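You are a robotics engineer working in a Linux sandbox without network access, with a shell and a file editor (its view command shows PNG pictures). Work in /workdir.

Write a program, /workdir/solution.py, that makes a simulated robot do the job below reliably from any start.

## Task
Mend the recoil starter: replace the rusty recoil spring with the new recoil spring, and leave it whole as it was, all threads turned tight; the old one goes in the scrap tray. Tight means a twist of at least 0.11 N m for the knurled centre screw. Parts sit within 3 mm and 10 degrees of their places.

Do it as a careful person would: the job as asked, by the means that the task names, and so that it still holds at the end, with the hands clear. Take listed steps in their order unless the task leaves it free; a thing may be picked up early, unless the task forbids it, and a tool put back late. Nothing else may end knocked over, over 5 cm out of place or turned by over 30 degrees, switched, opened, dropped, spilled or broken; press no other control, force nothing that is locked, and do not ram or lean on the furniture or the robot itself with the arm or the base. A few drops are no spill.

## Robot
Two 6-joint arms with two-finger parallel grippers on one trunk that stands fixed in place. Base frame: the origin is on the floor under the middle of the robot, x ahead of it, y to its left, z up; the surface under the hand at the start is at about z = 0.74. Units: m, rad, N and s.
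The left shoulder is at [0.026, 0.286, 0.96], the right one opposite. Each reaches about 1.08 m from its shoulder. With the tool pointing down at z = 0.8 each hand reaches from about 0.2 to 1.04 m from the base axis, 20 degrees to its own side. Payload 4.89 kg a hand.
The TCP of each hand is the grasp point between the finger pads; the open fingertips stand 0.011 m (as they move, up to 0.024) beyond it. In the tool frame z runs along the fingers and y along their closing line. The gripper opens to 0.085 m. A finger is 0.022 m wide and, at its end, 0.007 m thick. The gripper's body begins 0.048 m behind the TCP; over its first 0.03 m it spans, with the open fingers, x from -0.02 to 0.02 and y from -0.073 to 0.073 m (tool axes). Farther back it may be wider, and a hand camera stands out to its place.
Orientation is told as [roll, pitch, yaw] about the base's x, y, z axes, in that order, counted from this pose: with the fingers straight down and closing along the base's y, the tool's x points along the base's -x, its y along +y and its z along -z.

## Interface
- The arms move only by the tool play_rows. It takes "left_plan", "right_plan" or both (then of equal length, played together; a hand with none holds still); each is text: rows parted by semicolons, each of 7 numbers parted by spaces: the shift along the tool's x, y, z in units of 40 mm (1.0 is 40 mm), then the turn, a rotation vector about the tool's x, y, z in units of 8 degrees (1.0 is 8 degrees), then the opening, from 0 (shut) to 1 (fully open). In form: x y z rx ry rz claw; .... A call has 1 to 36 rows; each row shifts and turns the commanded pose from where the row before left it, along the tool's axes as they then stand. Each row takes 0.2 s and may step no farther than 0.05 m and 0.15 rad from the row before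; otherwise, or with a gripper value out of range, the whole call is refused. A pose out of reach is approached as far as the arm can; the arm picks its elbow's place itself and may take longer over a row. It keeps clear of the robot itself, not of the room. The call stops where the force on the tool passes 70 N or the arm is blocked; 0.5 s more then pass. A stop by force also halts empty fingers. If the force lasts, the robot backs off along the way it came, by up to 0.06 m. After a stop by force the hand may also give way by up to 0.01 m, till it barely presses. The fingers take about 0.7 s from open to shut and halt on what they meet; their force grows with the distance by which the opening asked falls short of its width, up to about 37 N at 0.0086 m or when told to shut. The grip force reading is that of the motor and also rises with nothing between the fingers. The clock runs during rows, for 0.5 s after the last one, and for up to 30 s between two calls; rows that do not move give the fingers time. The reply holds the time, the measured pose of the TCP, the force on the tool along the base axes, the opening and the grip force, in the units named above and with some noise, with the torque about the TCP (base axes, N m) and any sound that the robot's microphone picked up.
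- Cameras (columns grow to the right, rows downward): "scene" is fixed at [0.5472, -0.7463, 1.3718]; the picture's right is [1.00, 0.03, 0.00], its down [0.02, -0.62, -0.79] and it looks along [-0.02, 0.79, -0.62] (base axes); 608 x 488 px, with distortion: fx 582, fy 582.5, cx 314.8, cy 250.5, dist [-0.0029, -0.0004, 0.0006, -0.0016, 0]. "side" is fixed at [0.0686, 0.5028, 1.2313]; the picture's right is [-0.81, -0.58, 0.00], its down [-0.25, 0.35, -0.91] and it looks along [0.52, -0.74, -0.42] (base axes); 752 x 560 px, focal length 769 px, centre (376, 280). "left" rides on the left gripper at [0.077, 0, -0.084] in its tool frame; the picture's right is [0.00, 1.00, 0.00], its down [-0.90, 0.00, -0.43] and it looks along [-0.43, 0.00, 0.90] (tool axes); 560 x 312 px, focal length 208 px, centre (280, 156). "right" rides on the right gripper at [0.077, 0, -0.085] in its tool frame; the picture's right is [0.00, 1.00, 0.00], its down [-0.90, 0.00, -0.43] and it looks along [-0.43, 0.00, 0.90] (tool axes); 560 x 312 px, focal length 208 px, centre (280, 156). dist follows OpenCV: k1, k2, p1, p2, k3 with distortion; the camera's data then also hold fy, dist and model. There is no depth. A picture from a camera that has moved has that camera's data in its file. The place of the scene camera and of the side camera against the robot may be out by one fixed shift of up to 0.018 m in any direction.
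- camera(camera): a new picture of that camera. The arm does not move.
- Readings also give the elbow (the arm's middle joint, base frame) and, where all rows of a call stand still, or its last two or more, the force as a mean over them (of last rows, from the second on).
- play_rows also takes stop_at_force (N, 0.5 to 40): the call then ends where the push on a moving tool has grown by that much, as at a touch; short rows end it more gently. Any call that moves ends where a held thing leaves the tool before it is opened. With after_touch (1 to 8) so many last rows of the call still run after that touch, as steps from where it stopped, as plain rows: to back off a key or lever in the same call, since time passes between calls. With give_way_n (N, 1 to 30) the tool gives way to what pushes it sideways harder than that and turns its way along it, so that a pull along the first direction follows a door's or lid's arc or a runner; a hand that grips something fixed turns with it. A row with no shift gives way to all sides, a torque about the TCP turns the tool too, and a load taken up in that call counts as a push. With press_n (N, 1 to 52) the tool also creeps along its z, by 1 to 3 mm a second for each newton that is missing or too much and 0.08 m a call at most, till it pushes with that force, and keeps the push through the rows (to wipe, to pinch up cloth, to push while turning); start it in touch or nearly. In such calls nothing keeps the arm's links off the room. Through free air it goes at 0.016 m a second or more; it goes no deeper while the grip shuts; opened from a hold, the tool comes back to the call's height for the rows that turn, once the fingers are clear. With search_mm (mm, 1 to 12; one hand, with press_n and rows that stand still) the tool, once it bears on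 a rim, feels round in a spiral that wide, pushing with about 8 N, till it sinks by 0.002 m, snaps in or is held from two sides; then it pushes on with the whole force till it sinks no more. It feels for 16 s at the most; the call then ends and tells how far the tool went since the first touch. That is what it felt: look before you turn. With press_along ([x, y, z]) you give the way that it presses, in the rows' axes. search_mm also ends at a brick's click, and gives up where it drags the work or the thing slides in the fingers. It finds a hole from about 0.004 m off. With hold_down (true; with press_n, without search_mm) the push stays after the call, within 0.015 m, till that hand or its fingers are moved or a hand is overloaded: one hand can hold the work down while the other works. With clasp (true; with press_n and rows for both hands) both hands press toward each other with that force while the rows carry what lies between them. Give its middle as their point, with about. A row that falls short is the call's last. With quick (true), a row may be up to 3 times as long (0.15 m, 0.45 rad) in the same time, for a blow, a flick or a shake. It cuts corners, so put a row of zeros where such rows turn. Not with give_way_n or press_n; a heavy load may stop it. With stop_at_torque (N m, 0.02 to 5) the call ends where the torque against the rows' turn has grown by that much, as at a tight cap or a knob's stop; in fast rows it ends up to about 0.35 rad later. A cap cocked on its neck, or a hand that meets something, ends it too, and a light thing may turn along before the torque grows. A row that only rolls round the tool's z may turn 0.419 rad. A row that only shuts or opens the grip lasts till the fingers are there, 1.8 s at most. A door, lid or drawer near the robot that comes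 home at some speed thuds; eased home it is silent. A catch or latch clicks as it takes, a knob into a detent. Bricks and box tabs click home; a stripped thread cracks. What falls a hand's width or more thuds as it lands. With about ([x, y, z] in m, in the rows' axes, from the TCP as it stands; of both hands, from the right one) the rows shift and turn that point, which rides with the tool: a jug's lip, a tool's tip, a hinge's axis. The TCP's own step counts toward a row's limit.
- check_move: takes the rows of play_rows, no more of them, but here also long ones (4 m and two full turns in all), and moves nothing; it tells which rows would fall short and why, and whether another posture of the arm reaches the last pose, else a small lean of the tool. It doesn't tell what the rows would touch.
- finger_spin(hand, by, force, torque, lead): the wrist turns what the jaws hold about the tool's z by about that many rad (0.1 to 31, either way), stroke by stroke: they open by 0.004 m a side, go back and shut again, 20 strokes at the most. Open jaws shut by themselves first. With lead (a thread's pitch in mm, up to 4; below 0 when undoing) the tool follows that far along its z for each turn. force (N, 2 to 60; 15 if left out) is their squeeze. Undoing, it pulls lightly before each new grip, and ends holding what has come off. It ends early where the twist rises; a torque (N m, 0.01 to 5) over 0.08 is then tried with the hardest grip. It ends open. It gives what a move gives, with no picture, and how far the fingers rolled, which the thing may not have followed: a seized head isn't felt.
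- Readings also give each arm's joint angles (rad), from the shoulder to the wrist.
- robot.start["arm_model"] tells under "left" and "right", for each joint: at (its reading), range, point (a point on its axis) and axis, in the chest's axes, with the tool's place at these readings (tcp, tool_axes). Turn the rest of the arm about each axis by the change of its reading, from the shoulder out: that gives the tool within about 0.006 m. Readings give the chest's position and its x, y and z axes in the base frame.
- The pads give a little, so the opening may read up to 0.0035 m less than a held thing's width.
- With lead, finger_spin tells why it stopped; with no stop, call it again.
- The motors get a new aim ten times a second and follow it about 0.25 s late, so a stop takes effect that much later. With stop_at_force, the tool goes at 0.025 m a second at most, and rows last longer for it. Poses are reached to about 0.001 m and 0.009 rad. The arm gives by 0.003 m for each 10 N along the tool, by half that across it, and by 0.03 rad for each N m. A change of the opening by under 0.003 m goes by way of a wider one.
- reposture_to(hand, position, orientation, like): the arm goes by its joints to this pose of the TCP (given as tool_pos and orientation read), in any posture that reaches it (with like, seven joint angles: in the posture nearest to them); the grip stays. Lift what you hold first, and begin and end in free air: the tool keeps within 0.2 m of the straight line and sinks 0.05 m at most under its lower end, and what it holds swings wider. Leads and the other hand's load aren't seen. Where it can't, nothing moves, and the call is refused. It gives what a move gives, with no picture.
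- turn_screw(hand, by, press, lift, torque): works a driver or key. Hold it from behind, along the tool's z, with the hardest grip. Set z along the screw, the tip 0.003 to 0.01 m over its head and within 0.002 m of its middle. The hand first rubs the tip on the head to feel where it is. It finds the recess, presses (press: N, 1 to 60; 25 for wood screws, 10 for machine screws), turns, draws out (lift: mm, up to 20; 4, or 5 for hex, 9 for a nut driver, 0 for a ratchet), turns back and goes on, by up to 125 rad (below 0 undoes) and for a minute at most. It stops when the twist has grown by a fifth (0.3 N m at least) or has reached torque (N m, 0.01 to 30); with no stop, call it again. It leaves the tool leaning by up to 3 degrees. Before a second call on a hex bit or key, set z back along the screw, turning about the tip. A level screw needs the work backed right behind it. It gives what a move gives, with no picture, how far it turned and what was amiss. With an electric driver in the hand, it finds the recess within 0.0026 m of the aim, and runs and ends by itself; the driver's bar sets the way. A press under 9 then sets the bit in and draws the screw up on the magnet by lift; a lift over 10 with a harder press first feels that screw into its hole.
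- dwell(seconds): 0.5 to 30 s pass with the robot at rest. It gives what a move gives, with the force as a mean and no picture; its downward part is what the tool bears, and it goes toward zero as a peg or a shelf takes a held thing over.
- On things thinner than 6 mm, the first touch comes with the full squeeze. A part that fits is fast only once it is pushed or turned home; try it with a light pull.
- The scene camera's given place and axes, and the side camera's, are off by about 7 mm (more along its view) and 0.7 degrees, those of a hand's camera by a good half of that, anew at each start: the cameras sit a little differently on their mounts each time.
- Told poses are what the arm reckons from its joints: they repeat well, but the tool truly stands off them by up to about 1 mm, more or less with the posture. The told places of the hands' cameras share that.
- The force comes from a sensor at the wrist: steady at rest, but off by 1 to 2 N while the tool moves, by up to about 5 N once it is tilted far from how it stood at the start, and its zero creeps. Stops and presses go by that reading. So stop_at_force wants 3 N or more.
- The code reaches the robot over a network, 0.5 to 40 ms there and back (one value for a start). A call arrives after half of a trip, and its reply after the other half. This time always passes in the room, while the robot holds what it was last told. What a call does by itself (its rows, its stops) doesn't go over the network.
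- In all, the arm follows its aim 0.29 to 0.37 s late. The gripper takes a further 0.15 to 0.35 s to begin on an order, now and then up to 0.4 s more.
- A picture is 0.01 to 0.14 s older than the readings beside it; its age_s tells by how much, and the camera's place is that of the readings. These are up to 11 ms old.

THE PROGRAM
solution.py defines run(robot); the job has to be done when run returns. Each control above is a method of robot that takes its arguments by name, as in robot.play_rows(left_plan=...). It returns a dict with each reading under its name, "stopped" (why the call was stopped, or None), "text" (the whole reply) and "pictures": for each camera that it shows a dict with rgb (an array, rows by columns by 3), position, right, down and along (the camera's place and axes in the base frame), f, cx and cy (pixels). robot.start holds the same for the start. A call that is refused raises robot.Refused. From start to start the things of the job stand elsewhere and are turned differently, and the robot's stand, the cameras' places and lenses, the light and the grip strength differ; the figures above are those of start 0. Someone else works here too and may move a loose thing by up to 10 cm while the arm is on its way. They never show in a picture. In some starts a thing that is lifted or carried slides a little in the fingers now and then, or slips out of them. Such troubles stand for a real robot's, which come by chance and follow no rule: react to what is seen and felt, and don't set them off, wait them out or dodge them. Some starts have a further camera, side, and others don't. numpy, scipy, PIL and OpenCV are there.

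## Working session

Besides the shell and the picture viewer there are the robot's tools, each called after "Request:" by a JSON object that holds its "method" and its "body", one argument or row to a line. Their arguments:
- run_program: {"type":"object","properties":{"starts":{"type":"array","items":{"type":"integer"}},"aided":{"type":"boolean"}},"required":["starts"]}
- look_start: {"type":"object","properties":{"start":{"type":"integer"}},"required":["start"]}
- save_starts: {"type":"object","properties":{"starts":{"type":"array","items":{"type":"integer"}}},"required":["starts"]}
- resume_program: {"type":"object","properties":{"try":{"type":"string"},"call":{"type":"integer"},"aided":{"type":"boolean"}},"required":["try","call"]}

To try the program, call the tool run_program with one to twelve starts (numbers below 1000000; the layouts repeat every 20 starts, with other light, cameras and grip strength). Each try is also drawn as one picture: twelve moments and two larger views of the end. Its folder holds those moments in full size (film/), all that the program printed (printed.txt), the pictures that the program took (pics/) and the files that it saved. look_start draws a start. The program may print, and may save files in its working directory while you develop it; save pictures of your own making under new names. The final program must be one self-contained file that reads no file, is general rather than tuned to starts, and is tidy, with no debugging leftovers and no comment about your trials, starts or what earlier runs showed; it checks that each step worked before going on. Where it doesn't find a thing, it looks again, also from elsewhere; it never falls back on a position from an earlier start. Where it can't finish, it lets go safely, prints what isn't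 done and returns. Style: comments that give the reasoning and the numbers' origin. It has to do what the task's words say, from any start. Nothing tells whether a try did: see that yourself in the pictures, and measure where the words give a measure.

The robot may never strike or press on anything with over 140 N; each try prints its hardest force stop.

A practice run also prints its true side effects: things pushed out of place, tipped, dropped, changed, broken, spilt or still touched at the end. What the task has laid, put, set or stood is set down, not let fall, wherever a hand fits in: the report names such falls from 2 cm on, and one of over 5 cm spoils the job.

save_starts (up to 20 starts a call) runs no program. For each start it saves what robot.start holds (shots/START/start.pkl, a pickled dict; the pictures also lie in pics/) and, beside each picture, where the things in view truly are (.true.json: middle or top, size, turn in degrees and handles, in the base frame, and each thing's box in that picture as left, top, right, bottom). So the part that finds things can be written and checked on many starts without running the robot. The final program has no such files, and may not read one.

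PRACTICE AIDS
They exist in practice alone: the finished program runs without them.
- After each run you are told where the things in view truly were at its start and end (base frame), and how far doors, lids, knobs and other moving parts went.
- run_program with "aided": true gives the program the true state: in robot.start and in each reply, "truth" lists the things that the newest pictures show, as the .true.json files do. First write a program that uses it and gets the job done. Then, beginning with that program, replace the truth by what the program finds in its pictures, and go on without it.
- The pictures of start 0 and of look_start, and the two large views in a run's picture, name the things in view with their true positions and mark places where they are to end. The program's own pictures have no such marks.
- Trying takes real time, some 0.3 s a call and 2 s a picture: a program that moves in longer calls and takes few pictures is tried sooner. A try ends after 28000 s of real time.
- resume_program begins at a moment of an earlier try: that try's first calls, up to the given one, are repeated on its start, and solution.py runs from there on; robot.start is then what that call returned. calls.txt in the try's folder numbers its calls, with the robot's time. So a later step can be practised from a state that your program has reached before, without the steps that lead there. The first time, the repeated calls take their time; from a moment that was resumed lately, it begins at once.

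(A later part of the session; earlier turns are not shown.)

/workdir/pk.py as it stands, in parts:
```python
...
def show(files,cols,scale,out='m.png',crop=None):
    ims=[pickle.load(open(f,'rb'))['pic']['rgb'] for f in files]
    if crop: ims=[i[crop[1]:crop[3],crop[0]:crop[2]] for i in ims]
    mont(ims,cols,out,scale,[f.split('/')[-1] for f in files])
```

```bash
cd /workdir && ls && ls runs && cat lib0.py && cat aided2.py
```

```text
aided1.py
aided2.py
geo.py
lib0.py
m.png
m2.png
mont.py
pics
pk.py
runs
shots
solution.py
start0
summ.py
v0.py
002_start0
003_start0
004_start0
005_start0
006_start0
007_start0
008_start0
009_start0
010_start0
011_start0
012_start1
012_start2
012_start3
012_start4
012_start5
012_start6
013_start1
013_start2
013_start3
013_start4
014_start1
015_start4
016_start5
017_start10
017_start11
017_start13
017_start5
017_start6
017_start7
017_start8
017_start9
import math, pickle
import numpy as np, cv2
from scipy.spatial.transform import Rotation as Rot
DOWN=np.diag([-1.,1.,-1.])
def rz(a): return Rot.from_rotvec([0,0,a]).as_matrix()
def ori(yaw=0,pitch=0,roll=0): return Rot.from_euler('xyz',[roll,pitch,yaw]).as_matrix()@DOWN
class Arm:
    def __init__(s,robot,name):
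        s.r=robot;s.n=name;s.last=robot.start;s.claw=min(1,robot.start[name+'_grip_width']/0.085);s.k=0
    @property
    def p(s): return np.array(s.last[s.n+'_tool_pos'])
    @property
    def R(s): return Rot.from_euler('xyz',s.last[s.n+'_orientation']).as_matrix()@DOWN
    @property
    def w(s): return s.last[s.n+'_grip_width']
    @property
    def F(s): return np.array(s.last[s.n+'_ft_force'])
    def rows(s,rows,**kw):
        for i in range(0,len(rows),36):
            t='; '.join(' '.join('%.5f'%v for v in r) for r in rows[i:i+36])
            s.last=s.r.play_rows(**{s.n+'_plan':t},**kw)
            if s.last['stopped']: break
        return s.last
    def go(s,p,R=None,step=0.04,rstep=0.13,tail=0,**kw):
        p0,R0=s.p,s.R
        R=R0 if R is None else R
        p=np.array(p,float)
        rv=Rot.from_matrix(R0.T@R).as_rotvec()
        n=max(1,int(math.ceil(max(np.linalg.norm(p-p0)/step,np.linalg.norm(rv)/rstep))))
        rows=[]
        for i in range(n):
            Ri=R0@Rot.from_rotvec(rv*i/n).as_matrix()
            rows.append([*(Ri.T@(p-p0)/n/0.04),*(rv/n/math.radians(8)),s.claw])
        rows+=[[0]*6+[s.claw]]*tail
        return s.rows(rows,**kw)
    def grip(s,w):
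        s.claw=min(1,max(0,w/0.085)); return s.rows([[0]*6+[s.claw]])
    def pic(s,name=None,cam=None):
        cam=cam or s.n
        r=s.r.camera(camera=cam); P=r['pictures'][cam]
        if name: pickle.dump({'pic':P,'p':s.p,'R':s.R,'w':s.w,'truth':r.get('truth')},open(name+'.pkl','wb'))
        return P
    def say(s,tag=''):
        L=s.last;n=s.n
        print(tag,'t',L['time_s'],'p',L[n+'_tool_pos'],'o',L[n+'_orientation'],'F',L[n+'_ft_force'],'T',L[n+'_torque'],'w',L[n+'_grip_width'],'g',L[n+'_finger_force'],'stop',L['stopped'])
    def aim(s,target,dist,yaw,elev):
        # camera looks at target from dist; elev = angle below horizontal
        R=ori(yaw,-(math.pi/2-elev-0.446))
        al=R@np.array([-0.4315,0,0.9021])
        cam=np.array(target)-al*dist
        return cam-R@np.array([0.077,0,-0.0845]),R
def tr(robot,*names):
    T=robot.camera(camera='left')['truth']
    for t in T:
        if any(n in t['name'] for n in names): print('   ',{k:v for k,v in t.items() if k!='box'})
def brief(r,n='left'):
    print(' | '.join(l for l in r['text'].split('\n') if not l.startswith(('right' if n=='left' else 'left','chest')) and 'elbow' not in l))
import math, pickle
import numpy as np, cv2
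from scipy.spatial.transform import Rotation as Rot
DOWN=np.diag([-1.,1.,-1.])
def rz(a): return Rot.from_rotvec([0,0,a]).as_matrix()
def ori(yaw=0,pitch=0,roll=0): return Rot.from_euler('xyz',[roll,pitch,yaw]).as_matrix()@DOWN
class Arm:
    def __init__(s,robot,name):
        s.r=robot;s.n=name;s.last=robot.start;s.claw=min(1,robot.start[name+'_grip_width']/0.085);s.k=0
    @property
    def p(s): return np.array(s.last[s.n+'_tool_pos'])
    @property
    def R(s): return Rot.from_euler('xyz',s.last[s.n+'_orientation']).as_matrix()@DOWN
    @property
    def w(s): return s.last[s.n+'_grip_width']
    @property
    def F(s): return np.array(s.last[s.n+'_ft_force'])
    def rows(s,rows,**kw):
        for i in range(0,len(rows),36):
            t='; '.join(' '.join('%.5f'%v for v in r) for r in rows[i:i+36])
            s.last=s.r.play_rows(**{s.n+'_plan':t},**kw)
            if s.last['stopped']: break
        return s.last
    def go(s,p,R=None,step=0.04,rstep=0.13,tail=0,**kw):
        p0,R0=s.p,s.R
        R=R0 if R is None else R
        p=np.array(p,float)
        rv=Rot.from_matrix(R0.T@R).as_rotvec()
        n=max(1,int(math.ceil(max(np.linalg.norm(p-p0)/step,np.linalg.norm(rv)/rstep))))
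        rows=[]
        for i in range(n):
            Ri=R0@Rot.from_rotvec(rv*i/n).as_matrix()
            rows.append([*(Ri.T@(p-p0)/n/0.04),*(rv/n/math.radians(8)),s.claw])
        rows+=[[0]*6+[s.claw]]*tail
        return s.rows(rows,**kw)
    def grip(s,w):
        s.claw=min(1,max(0,w/0.085)); return s.rows([[0]*6+[s.claw]])
    def pic(s,name=None,cam=None):
        cam=cam or s.n
        r=s.r.camera(camera=cam); P=r['pictures'][cam]
        if name: pickle.dump({'pic':P,'p':s.p,'R':s.R,'w':s.w,'truth':r.get('truth')},open(name+'.pkl','wb'))
        return P
    def say(s,tag=''):
        L=s.last;n=s.n
        print(tag,'t',L['time_s'],'p',L[n+'_tool_pos'],'o',L[n+'_orientation'],'F',L[n+'_ft_force'],'T',L[n+'_torque'],'w',L[n+'_grip_width'],'g',L[n+'_finger_force'],'stop',L['stopped'])
    def aim(s,target,dist,yaw,elev):
        # camera looks at target from dist; elev = angle below horizontal
        R=ori(yaw,-(math.pi/2-elev-0.446))
        al=R@np.array([-0.4315,0,0.9021])
        cam=np.array(target)-al*dist
        return cam-R@np.array([0.077,0,-0.0845]),R
def tr(robot,*names):
    T=robot.camera(camera='left')['truth']
    for t in T:
        if any(n in t['name'] for n in names): print('   ',{k:v for k,v in t.items() if k!='box'})
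def brief(r,n='left'):
    print(' | '.join(l for l in r['text'].split('\n') if not l.startswith(('right' if n=='left' else 'left','chest')) and 'elbow' not in l))
class Log:
    def __init__(s,robot):
        s.r=robot;s.start=robot.start;s.T={};s.Refused=robot.Refused;s.upd(robot.start,'start');s.hist=[]
    def upd(s,r,what):
        k=0
        for t in r.get('truth',[]):
            if 'centre' not in t: continue
            n=t['name']
            if 'pawl' in n: n+=str(k);k+=1
            s.T[n]=t
    def __getattr__(s,n):
        f=getattr(s.r,n)
        def g(**kw):
            r=f(**kw);s.upd(r,n)
            extra=[l for l in r['text'].split('\n') if not l.startswith(('left','right','chest','time','fingers','strokes')) and 'as much as was asked' not in l]
            if extra and n!='camera': print('  !!',r.get('time_s'),n,extra)
            s.hist.append((n,{k:v for k,v in r.items() if k!='pictures'}))
            return r
        return g
def run(robot):
    import sys;sys.stdout=open('log.txt','w',buffering=1)
    robot=Log(robot)
    try: job(robot)
    except SystemExit as e: print(e)
    finally: pickle.dump(robot.hist,open('hist.pkl','wb'))
def job(robot):
    L=Arm(robot,'left');Rr=Arm(robot,'right')
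    def at(n): return np.array(robot.T[n]['centre'])
    def rel(n):
        d=L.R.T@(at(n)-L.p); print('   ',L.last['time_s'],n,'in hand',(d*1000).round(1),'tilt',robot.T[n]['tilt'],'w',L.w,'g',L.last['left_finger_force']);return d
    def P(xy,z): return np.array([xy[0],xy[1],z])
    def go(xy,z,yaw=None,**k): return L.go(P(xy,z),None if yaw is None else ori(yaw),**k)
    Rr.go([0.45,-0.55,1.15])
    go(L.p,1.12);L.go([0.55,0.1,1.12],ori(0,0.446),tail=2);L.pic('survey')
    c=at('rope reel')[:2];a=math.radians(robot.T['rope reel']['yaw']+90)
    B=lambda x,y:c+(rz(a)@[x,y,0])[:2]
    Y=a-math.pi/2
    go(c,1.0,a,tail=2);L.pic('cal0')
    go(c,0.875,a+1.57,tail=2);L.pic('cal1')
    go(c,0.875,a,tail=2);L.pic('cal2')
    p,R=L.aim(P(c,0.8),0.17,a,1.57);L.go(p,R,tail=2);L.pic('cal3')
    go(c,0.875,Y,tail=2);L.pic('cal4')
    go(B(-0.01,-0.165),0.875,a);go(B(-0.01,-0.165),0.85,a,tail=2);L.pic('cal5');go(c,0.875,Y)
    def pick(n,dz,w,yaw,tag,zt=0.87):
      for j in range(3):
        for k in range(3):
            q=at(n);go(L.p,max(zt,L.p[2]));go(q,zt,yaw);L.grip(w);go(q,max(q[2]+dz+0.035,0.8),tail=2);L.pic(tag+'_pre')
            if np.linalg.norm(at(n)-q)<0.003: break
            print('MOVED',n,q,at(n))
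        q=at(n);go(q,q[2]+dz,step=0.006,stop_at_force=5);L.grip(0);L.pic(tag+'_grip');rel(n)
        go(L.p,zt,step=0.008);rel(n)
        if L.w>0.01: return
        print('LOST at lift',robot.T[n]);L.pic(tag+'_lost');L.grip(w)
    def put(n,xy,zc,w,tag,zt=0.87,pre=0.01,keep=False):
        go(xy,zt,step=0.02,tail=2);d=rel(n)
        if L.w<0.01: L.pic(tag+'_lost');print(robot.T[n]);raise SystemExit('lost '+n)
        xy=xy-(L.R@d)[:2]
        go(xy,min(zt,zc+d[2]+pre),step=0.02,tail=2);L.pic(tag+'_low');rel(n)
        go(xy,zc+d[2]-0.005,step=0.004,stop_at_force=5)
        if at(n)[2]>zc+0.002:
            print('early',n,at(n),robot.T[n]['tilt'])
            r=L.rows([[0]*7]*4,press_n=8,search_mm=3);print('  search',[l for l in r['text'].split('\n') if not l.startswith(('left','right','chest'))])
        print('put',n,at(n),robot.T[n]['tilt'],'wanted',zc,L.F)
        if not keep: L.grip(w);go(L.p,L.p[2]+0.04,tail=2);L.pic(tag+'_after');go(L.p,zt)
    L.grip(0.04);go(c,0.8475,step=0.006,tail=2)
    turned=0
    for i in range(8):
        r=robot.finger_spin(hand='left',by=-min(31,max(3,41-turned)),force=30,lead=-1.0,torque=0.5);L.last=r;turned-=r['fingers rolled']
        if L.w<0.028: break
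        L.claw=0.036/0.085;go(c,0.8475+min(0.0065,turned/6283),Y)
        if turned>38:
            L.grip(0);z=L.p[2];go(c,z+0.005,step=0.002,stop_at_force=5);print('pull',turned,L.p[2]-z,L.w)
            if not L.last['stopped']: break
            L.grip(0.036)
    L.claw=0;rel('knurled centre screw');L.pic('screw_grip')
    go(L.p,0.88,step=0.006);rel('knurled centre screw');go(c,0.88,a)
    put('knurled centre screw',B(-0.01,-0.165),0.763,0.04,'screw_stand',0.88,0.018)
    pick('cam plate',0.023,0.04,a,'cam')
    put('cam plate',B(-0.02,0.30),0.746,0.04,'cam_table')
    pick('rope reel',0.021,0.068,Y,'reel',0.875)
    put('rope reel',B(-0.06,0.17),0.758,0.068,'reel_table',0.875)
    pick('rusty recoil spring',0.019,0.066,a,'old')
    t=at('scrap tray')[:2]
    if np.linalg.norm(t-[0.06,0.42])>0.9: t=B(-0.15,0.0)
    put('rusty recoil spring',t,0.750,0.066,'old_tray')
    pick('new recoil spring',0.019,0.08,a,'new')
    put('new recoil spring',c,0.761,0.066,'new_in',pre=0.075)
    pick('rope reel',0.021,0.068,Y,'reel2',0.875)
    put('rope reel',c,0.785,0.068,'reel_in',0.875,0.06)
    pick('cam plate',0.023,0.04,a,'cam2')
    put('cam plate',c,0.815,0.04,'cam_in',pre=0.02)
    pick('knurled centre screw',0.0245,0.04,a,'screw2',0.88)
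    put('knurled centre screw',c,0.829,0.04,'screw_in',0.88,0.012,keep=True)
    for i in range(6):
        r=robot.finger_spin(hand='left',by=31,force=15,lead=1.0,torque=0.16);L.last=r
        if r['stopped']: break
        L.claw=0.036/0.085;go(c,L.p[2],a)
    L.claw=0.05/0.085;go(c,0.88,a,tail=2);L.pic('end')
```

```bash
cd /workdir && cat v0.py geo.py mont.py pk.py summ.py; nproc; free -g; python3 -c "import cv2,numpy,scipy;print(cv2.__version__,numpy.__version__,scipy.__version__)"
```

```text
import pickle,math,numpy as np,cv2
from scipy.spatial.transform import Rotation as Rot
from scipy.optimize import least_squares
from scipy.ndimage import map_coordinates
np.set_printoptions(precision=2,suppress=True,linewidth=200)
def load(run,n): return pickle.load(open(f'runs/{run}/{n}.pkl','rb'))
def proj(P,X,m):
    M=np.array([P['right'],P['down'],P['along']])
    q=(X-P['position'])@M.T-m[3:6]
    q=q@Rot.from_rotvec(m[:3]).as_matrix()
    return q[:,:2]/q[:,2:]*P['f']+[P['cx']-0.5,P['cy']-0.5]
def edges(img,uv,nrm,reach):
    s=np.arange(-reach-1,reach+1.01,0.25)
    pts=uv[:,None]+nrm[:,None]*s[None,:,None]
    pr=np.stack([map_coordinates(img[...,c],[pts[...,1],pts[...,0]],order=1,mode='nearest') for c in range(3)],-1)
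    g=np.linalg.norm(pr[:,6:]-pr[:,:-6],axis=-1);ss=s[3:-3]
    k=g.argmax(1);ok=(k>0)&(k<g.shape[1]-1);i=np.arange(len(k))
    w=np.clip(g-0.7*g[i,k][:,None],0,None)*(np.abs(ss[None]-ss[k][:,None])<1.6)
    off=(w*ss).sum(1)/np.maximum(w.sum(1),1e-9)
    ok&=(uv[:,0]>3)&(uv[:,0]<556)&(uv[:,1]>3)&(uv[:,1]<308)&(g[i,k]>12)
    return off,ok
def circle(c,r,z,a0=0,a1=2*np.pi,n=60):
    a=np.linspace(a0,a1,n,endpoint=False);d=np.c_[np.cos(a),np.sin(a),0*a]
    return np.r_[c[:2],z]+r*d,d
def square(c,yaw,hx,hy,z):
    t=np.linspace(-.93,.93,25);o=np.ones_like(t)
    p=np.r_[np.c_[hx*o,hy*t],np.c_[-hx*o,hy*t],np.c_[hx*t,hy*o],np.c_[hx*t,-hy*o]]
    d=np.repeat([[1,0],[-1,0],[0,1],[0,-1]],25,0)
    R=Rot.from_rotvec([0,0,yaw]).as_matrix()
    return np.c_[p,0*p[:,0]]@R.T+np.r_[c[:2],z],np.c_[d,0*d[:,0]]@R.T
def normals(P,X,D,m):
    T=np.cross([0,0,1],D);u=proj(P,X,m);t=proj(P,X+T*1e-4,m)-u;t/=np.linalg.norm(t,axis=1)[:,None]
    return u,np.c_[t[:,1],-t[:,0]]
def edges(img,uv,nrm,W,reach):
    s=np.arange(-reach-1,reach+1.01,0.25)
    pts=uv[:,None]+nrm[:,None]*s[None,:,None]
    pr=np.stack([map_coordinates(img[...,c],[pts[...,1],pts[...,0]],order=1,mode='nearest') for c in range(3)],-1)
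    pr=(pr*W[:,None]).sum(-1)
    g=pr[:,:-6]-pr[:,6:];ss=s[3:-3]
    k=g.argmax(1);ok=(k>0)&(k<g.shape[1]-1);i=np.arange(len(k))
    w=np.clip(g-0.7*g[i,k][:,None],0,None)*(np.abs(ss[None]-ss[k][:,None])<1.6)
    off=(w*ss).sum(1)/np.maximum(w.sum(1),1e-9)
    ok&=(uv[:,0]>3)&(uv[:,0]<556)&(uv[:,1]>3)&(uv[:,1]<308)&(g[i,k]>8)
    return off,ok
def normals(P,X,D,m):
    T=np.cross([0,0,1],D);u=proj(P,X,m);t=proj(P,X+T*1e-4,m)-u;t/=np.linalg.norm(t,axis=1)[:,None]
    n=np.c_[t[:,1],-t[:,0]];n*=np.sign(((proj(P,X+D*1e-4,m)-u)*n).sum(1))[:,None]
    return u,n
from v0 import *
from mont import mont
runs={'013_start1':(0.71,0.12),'013_start2':(0.51,0.02),'013_start3':(0.56,0.17),'013_start4':(0.51,0.12)}
names=['hx','hy','pz','rimo','rimz','reel','reelz','cam','camz','scr']
g0=np.array([0.082,0.082,0.748,0.061,0.784,0.052,0.783,0.027,0.812,0.012])
def model(P,c,yaw,dz,g):
    b=math.atan2(c[1]-P['position'][1],c[0]-P['position'][0])
    parts=[square(c,yaw,g[0],g[1],g[2]+dz),circle(c,g[3],g[4]+dz,b-1.9,b+1.9),circle(c,g[5],g[6]+dz),circle(c,g[7],g[8]+dz,n=40),circle(c,g[9],0.836+dz,b-1.4,b+1.4,12)]
    return np.vstack([p[0] for p in parts]),np.vstack([p[1] for p in parts])
out=[]
W=np.repeat([[-1,1,0],[1,-1,0],[0,1,0],[-2,0,1],[1,0,-1.]],[100,60,60,40,12],0)
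for run,c0 in runs.items():
    V=[load(run,'cal%d'%i)['pic'] for i in range(5)]
    for P,d in zip(V,[load(run,'cal%d'%i) for i in range(5)]):
        pass#print((d['R'].T@(P['position']-d['p']))*1000)
    I=[cv2.GaussianBlur(P['rgb'].astype(np.float32),(0,0),0.6) for P in V]
    x=np.r_[np.zeros(6),c0,0,g0]
    for reach in [14,10,7,5,4,3,2,2,2]:
        obs=[]
        for P,im in zip(V,I):
            X,D=model(P,x[6:8],x[8],0,x[9:]);u,n=normals(P,X,D,x[:6]);o,ok=edges(im,u,n,W,reach)
            if reach>5: ok[260:]=False
            obs.append((u+n*o[:,None],n,ok))
        def res(x):
            r=[(((proj(P,model(P,x[6:8],x[8],0,x[9:])[0],x[:6])-e)*n).sum(1))[ok] for P,(e,n,ok) in zip(V,obs)]
            return np.r_[np.concatenate(r),x[:3]/0.01,x[3:6]/0.005,(x[9:]-g0)/(0.01 if reach<6 else 0.0001)]
        x=least_squares(res,x,loss='cauchy',f_scale=max(0.3,reach/5),x_scale=1e-3).x
    r=res(x);print(run,'rot',np.degrees(x[:3]),'t',x[3:6]*1e3,'c',(x[6:8]-c0)*1e3,'yaw',np.degrees(x[8]).round(2),'med',np.median(abs(r)).round(2));print('   ',dict(zip(names,(x[9:]*1e3).round(1).tolist())))
    for P in V[1:4]:
        im=cv2.resize(P['rgb'],None,fx=3,fy=3,interpolation=cv2.INTER_CUBIC)
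        for u in proj(P,model(P,x[6:8],x[8],0,x[9:])[0],x[:6]): cv2.circle(im,tuple(np.round((u+.5)*3-.5).astype(int)),1,(255,0,255),-1)
        out.append(im[80:730,500:1180])
mont(out[:6],3,'m.png',0.9)
import sys, numpy as np
from PIL import Image, ImageDraw
def mont(files, cols, out, scale=1.0, labels=None):
    ims=[Image.open(f).convert('RGB') if isinstance(f,str) else Image.fromarray(f) for f in files]
    ims=[i.resize((int(i.width*scale),int(i.height*scale)),Image.LANCZOS) for i in ims]
    w=max(i.width for i in ims);h=max(i.height for i in ims)
    rows=(len(ims)+cols-1)//cols
    M=Image.new('RGB',(w*cols,h*rows))
    d=ImageDraw.Draw(M)
    for k,i in enumerate(ims):
        M.paste(i,((k%cols)*w,(k//cols)*h))
        d.text(((k%cols)*w+3,(k//cols)*h+3),str(labels[k] if labels else k),fill=(255,255,0))
    M.save(out)
if __name__=='__main__':
    mont(sys.argv[4:],int(sys.argv[2]),sys.argv[1],float(sys.argv[3]))
import pickle,sys
from mont import mont
def show(files,cols,scale,out='m.png',crop=None):
    ims=[pickle.load(open(f,'rb'))['pic']['rgb'] for f in files]
    if crop: ims=[i[crop[1]:crop[3],crop[0]:crop[2]] for i in ims]
    mont(ims,cols,out,scale,[f.split('/')[-1] for f in files])
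import sys,re,glob,numpy as np
for d in sorted(glob.glob('runs/'+sys.argv[1]+'*')):
    print('==',d);ref=None
    for l in open(d+'/log.txt'):
        m=re.match(r'\s+([\d.]+) (.*) in hand \[(.*)\] tilt (\d+) w ([\d.]+)',l)
        if m:
            v=np.array(m[3].split(),float)
            if not ref or ref[0]!=m[2]: ref=(m[2],v)
            elif abs(v-ref[1]).max()>1.6 or int(m[4])>2: print('  CHANGE',ref[1],l.strip())
        elif l.startswith('put'):
            ref=None;m=re.match(r'put (.*) \[(.*)\] (\d+) wanted ([\d.]+)',l)
            if abs(float(m[2].split()[2])-float(m[4]))>0.0015 or int(m[3])>2: print(l.strip())
        elif 'torque asked' not in l and 'come off' not in l: print(l.strip()[:260])
2
               total        used        free      shared  buff/cache   available
Mem:               3           0           3           0           0           3
Swap:              0           0           0
4.12.0 2.3.5 1.16.1
```

```bash
cd /workdir && ls runs/017_start6 | head -80; cat runs/017_start6/log.txt | cut -c1-220 | head -80; python3 -c "
from pk import show
show(['runs/017_start%d/survey.pkl'%i for i in (5,6,7,8,9,10,11,13)],2,1.5,'m.png')"
```

```text
cal0.pkl
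cal1.pkl
cal2.pkl
cal3.pkl
cal4.pkl
cal5.pkl
calls.txt
cam2_grip.pkl
cam2_pre.pkl
cam_grip.pkl
cam_in_after.pkl
cam_in_low.pkl
cam_pre.pkl
cam_table_after.pkl
cam_table_low.pkl
end.pkl
film
film.png
hist.pkl
log.txt
new_grip.pkl
new_in_after.pkl
new_in_low.pkl
new_pre.pkl
old_grip.pkl
old_pre.pkl
old_tray_after.pkl
old_tray_low.pkl
pics
printed.txt
reel2_grip.pkl
reel2_lost.pkl
reel2_pre.pkl
reel_grip.pkl
reel_in_after.pkl
reel_in_low.pkl
reel_pre.pkl
reel_table_after.pkl
reel_table_low.pkl
screw2_grip.pkl
screw2_lost.pkl
screw2_pre.pkl
screw_grip.pkl
screw_in_low.pkl
screw_stand_after.pkl
screw_stand_low.pkl
solution.py
survey.pkl
pull 40.998000000000005 0.0 0.024
pull 44.00000000000001 9.999999999998899e-05 0.024
pull 47.00200000000001 0.0047000000000000375 0.0236
    298.4 knurled centre screw in hand [ 1.  -0.3 25.5] tilt 0 w 0.0236 g 43.9
    299.9 knurled centre screw in hand [ 0.5  0.4 26. ] tilt 0 w 0.0236 g 43.7
    306.0 knurled centre screw in hand [ 0.2  0.3 25.9] tilt 0 w 0.0232 g 44.1
    307.8 knurled centre screw in hand [ 0.4  0.4 26.2] tilt 0 w 0.0232 g 43.2
early knurled centre screw [0.551 0.005 0.773] 0
  !! 315.8 play_rows ['the left tool went since the first touch: [-0.002, -0.0003, 0.0001]', 'stopped in row 4 (left hand): it sank and bears again, or is held from two sides; the commanded pose is now the measured one']
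  search ['time_s: 315.8', 'the left tool went since the first touch: [-0.002, -0.0003, 0.0001]', 'stopped in row 4 (left hand): it sank and bears again, or is held from two sides; the commanded pose is now the measured 
put knurled centre screw [0.549 0.005 0.763] 1 wanted 0.763 [0.8 0.7 1.4]
    327.7 cam plate in hand [ 0.2  0.1 23.5] tilt 0 w 0.026 g 43.4
    329.1 cam plate in hand [-0.1  0.2 23.3] tilt 0 w 0.026 g 43.9
    333.4 cam plate in hand [ 0.3  0.1 24.3] tilt 0 w 0.026 g 44.2
    335.5 cam plate in hand [ 0.4  0.2 23.9] tilt 0 w 0.026 g 43.0
put cam plate [0.54  0.47  0.746] 0 wanted 0.746 [0.7 0.4 0.4]
    351.9 rope reel in hand [ 0.2 -0.  20.5] tilt 0 w 0.056 g 43.7
    354.3 rope reel in hand [ 0.1 -0.2 20.9] tilt 0 w 0.056 g 42.9
    357.4 rope reel in hand [ 0.3  0.2 21.5] tilt 0 w 0.056 g 43.5
    359.4 rope reel in hand [ 0.3  0.4 21.2] tilt 0 w 0.056 g 43.4
put rope reel [0.501 0.34  0.758] 0 wanted 0.758 [ 0.4  0.5 -0.1]
    376.1 rusty recoil spring in hand [ 0.6  0.4 19.1] tilt 0 w 0.052 g 43.5
  !! 379.1 play_rows ['stops so far: 1, the hardest at 81 N', 'stopped in row 12 (left hand): the force on the tool passed its limit at 81 N (the readings are from after the stop); the commanded pose is now the measured 
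    379.1 rusty recoil spring in hand [-0.4  0.4 69. ] tilt 0 w 0.014 g 43.7
  !! 380.2 play_rows ['stops so far: 2, the hardest at 104 N', 'stopped in row 3 (left hand): the force on the tool passed its limit at 104 N (the readings are from after the stop); the commanded pose is now the measured
    380.2 rusty recoil spring in hand [-0.1 -1.7 68.6] tilt 0 w 0.0144 g 43.9
  !! 381.3 play_rows ['stops so far: 3, the hardest at 104 N', 'stopped in row 3 (left hand): the force on the tool passed its limit at 102 N (the readings are from after the stop); the commanded pose is now the measured
    381.3 rusty recoil spring in hand [-0.1 -3.7 68.4] tilt 0 w 0.0148 g 43.8
  !! 382.3 play_rows ['stops so far: 3, the hardest at 104 N']
early rusty recoil spring [0.56  0.17  0.761] 0
  !! 399.6 play_rows ['the left tool went since the first touch: [0.0, 0.0008, -0.0008]', 'stops so far: 3, the hardest at 104 N']
  search ['time_s: 399.6', 'the left tool went since the first touch: [0.0, 0.0008, -0.0008]', 'stops so far: 3, the hardest at 104 N']
put rusty recoil spring [0.56  0.17  0.761] 0 wanted 0.75 [-8.6 10.5  9.9]
  !! 401.9 play_rows ['stops so far: 3, the hardest at 104 N']
  !! 403.3 play_rows ['stops so far: 3, the hardest at 104 N']
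  !! 404.2 play_rows ['stops so far: 3, the hardest at 104 N']
  !! 405.0 play_rows ['stops so far: 3, the hardest at 104 N']
  !! 406.9 play_rows ['stops so far: 3, the hardest at 104 N']
  !! 408.3 play_rows ['stops so far: 3, the hardest at 104 N']
  !! 409.8 play_rows ['stops so far: 3, the hardest at 104 N']
  !! 411.9 play_rows ['stops so far: 3, the hardest at 104 N']
  !! 414.2 play_rows ['stops so far: 3, the hardest at 104 N']
    414.2 new recoil spring in hand [ 0.1 -0.  18.6] tilt 0 w 0.0512 g 42.9
  !! 417.7 play_rows ['stops so far: 3, the hardest at 104 N']
    417.7 new recoil spring in hand [ 0.4  0.4 19.1] tilt 0 w 0.0512 g 43.4
  !! 420.9 play_rows ['stops so far: 3, the hardest at 104 N']
    420.9 new recoil spring in hand [ 0.4  0.9 19.5] tilt 0 w 0.0512 g 42.9
  !! 422.2 play_rows ['stops so far: 3, the hardest at 104 N']
    422.2 new recoil spring in hand [ 0.6  0.7 19.4] tilt 0 w 0.0512 g 43.4
  !! 426.3 play_rows ['stops so far: 3, the hardest at 104 N']
early new recoil spring [0.56  0.17  0.774] 0
  !! 443.6 play_rows ['the left tool went since the first touch: [0.001, -0.0004, -0.0011]', 'stops so far: 3, the hardest at 104 N']
  search ['time_s: 443.6', 'the left tool went since the first touch: [0.001, -0.0004, -0.0011]', 'stops so far: 3, the hardest at 104 N']
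put new recoil spring [0.56  0.17  0.774] 0 wanted 0.761 [ 0.7 -1.5  5.1]
  !! 445.5 play_rows ['stops so far: 3, the hardest at 104 N']
  !! 446.9 play_rows ['stops so far: 3, the hardest at 104 N']
  !! 448.0 play_rows ['stops so far: 3, the hardest at 104 N']
  !! 448.8 play_rows ['stops so far: 3, the hardest at 104 N']
  !! 451.9 play_rows ['stops so far: 3, the hardest at 104 N']
  !! 453.4 play_rows ['stops so far: 3, the hardest at 104 N']
  !! 454.8 play_rows ['stops so far: 3, the hardest at 104 N']
  !! 456.9 play_rows ['stops so far: 3, the hardest at 104 N']
  !! 459.0 play_rows ['stops so far: 3, the hardest at 104 N']
    459.0 rope reel in hand [ 0.3 -0.3 21.4] tilt 0 w 0.056 g 43.0
  !! 462.3 play_rows ['stops so far: 3, the hardest at 104 N', 'stopped in row 12 (left hand): the held thing left the tool; the commanded pose is now the measured one']
    462.3 rope reel in hand [  0.5   2.8 117. ] tilt 0 w 0.0 g 35.2
LOST at lift {'name': 'rope reel', 'centre': [0.503, 0.34, 0.758], 'size': [0.104, 0.104, 0.036], 'yaw': -90.0, 'tilt': 0, 'foot_top_z': [0.74, 0.775]}
  !! 464.0 play_rows ['stops so far: 3, the hardest at 104 N']
  !! 464.8 play_rows ['stops so far: 3, the hardest at 104 N']
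  !! 465.7 play_rows ['stops so far: 3, the hardest at 104 N']
  !! 466.5 play_rows ['stops so far: 3, the hardest at 104 N']
  !! 468.0 play_rows ['stops so far: 3, the hardest at 104 N']
  !! 470.1 play_rows ['stops so far: 3, the hardest at 104 N']
  !! 472.2 play_rows ['stops so far: 3, the hardest at 104 N']
    472.2 rope reel in hand [ 0.2  0.  20.9] tilt 0 w 0.056 g 43.4
  !! 475.5 play_rows ['stops so far: 3, the hardest at 104 N']
    475.5 rope reel in hand [-0.1  0.4 21.6] tilt 0 w 0.056 g 43.2
  !! 478.3 play_rows ['stops so far: 3, the hardest at 104 N']
    478.3 rope reel in hand [-0.2 -0.1 21.2] tilt 0 w 0.056 g 43.6
  !! 479.6 play_rows ['stops so far: 3, the hardest at 104 N']
```

View /workdir/m.png

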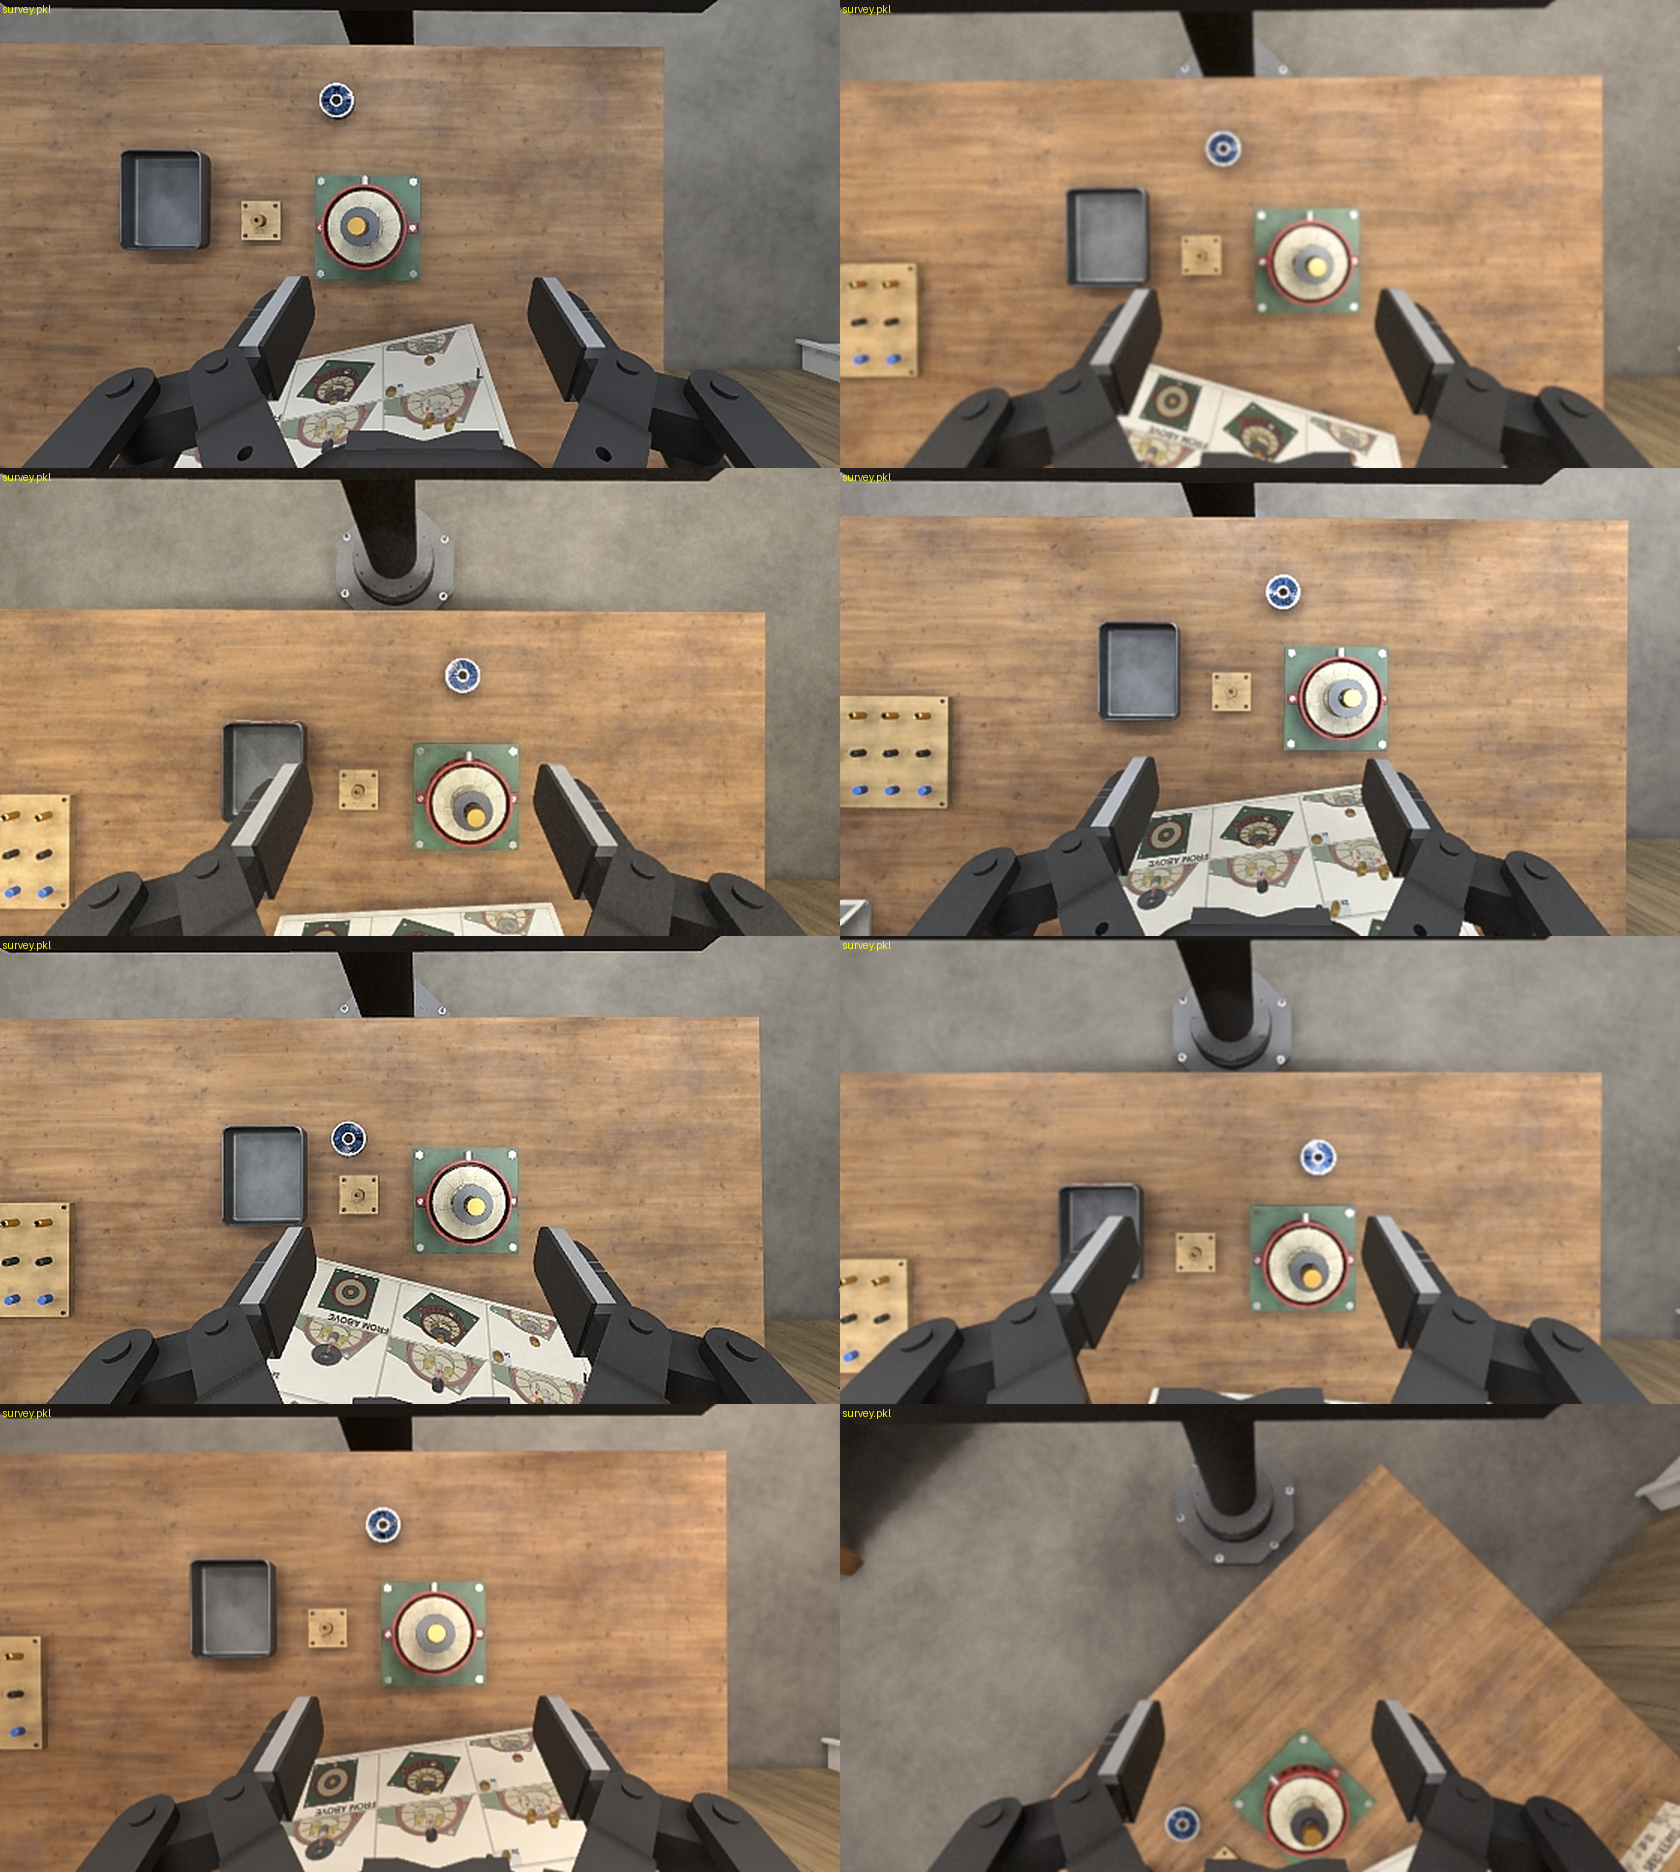

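```bash
cd /workdir && python3 -c "
from pk import show
r='runs/017_start8/'
show([r+n+'.pkl' for n in 'cal2 cal5 screw_grip screw_stand_low screw_stand_after cam_pre cam_grip cam_table_low cam_table_after reel_pre reel_grip reel_table_low reel_table_after old_pre old_grip old_tray_low old_tray_after new_pre'.split()],3,1.15,'m.png')
show([r+n+'.pkl' for n in 'new_grip new_in_low new_in_after reel2_pre reel2_grip reel_in_low reel_in_after cam2_pre cam2_grip cam_in_low cam_in_after screw2_pre screw2_grip screw_in_low end'.split()]+['runs/017_start6/screw2_lost.pkl','runs/017_start6/reel2_lost.pkl','runs/017_start6/old_tray_after.pkl'],3,1.15,'m2.png')"
```

```text
(no output)
```

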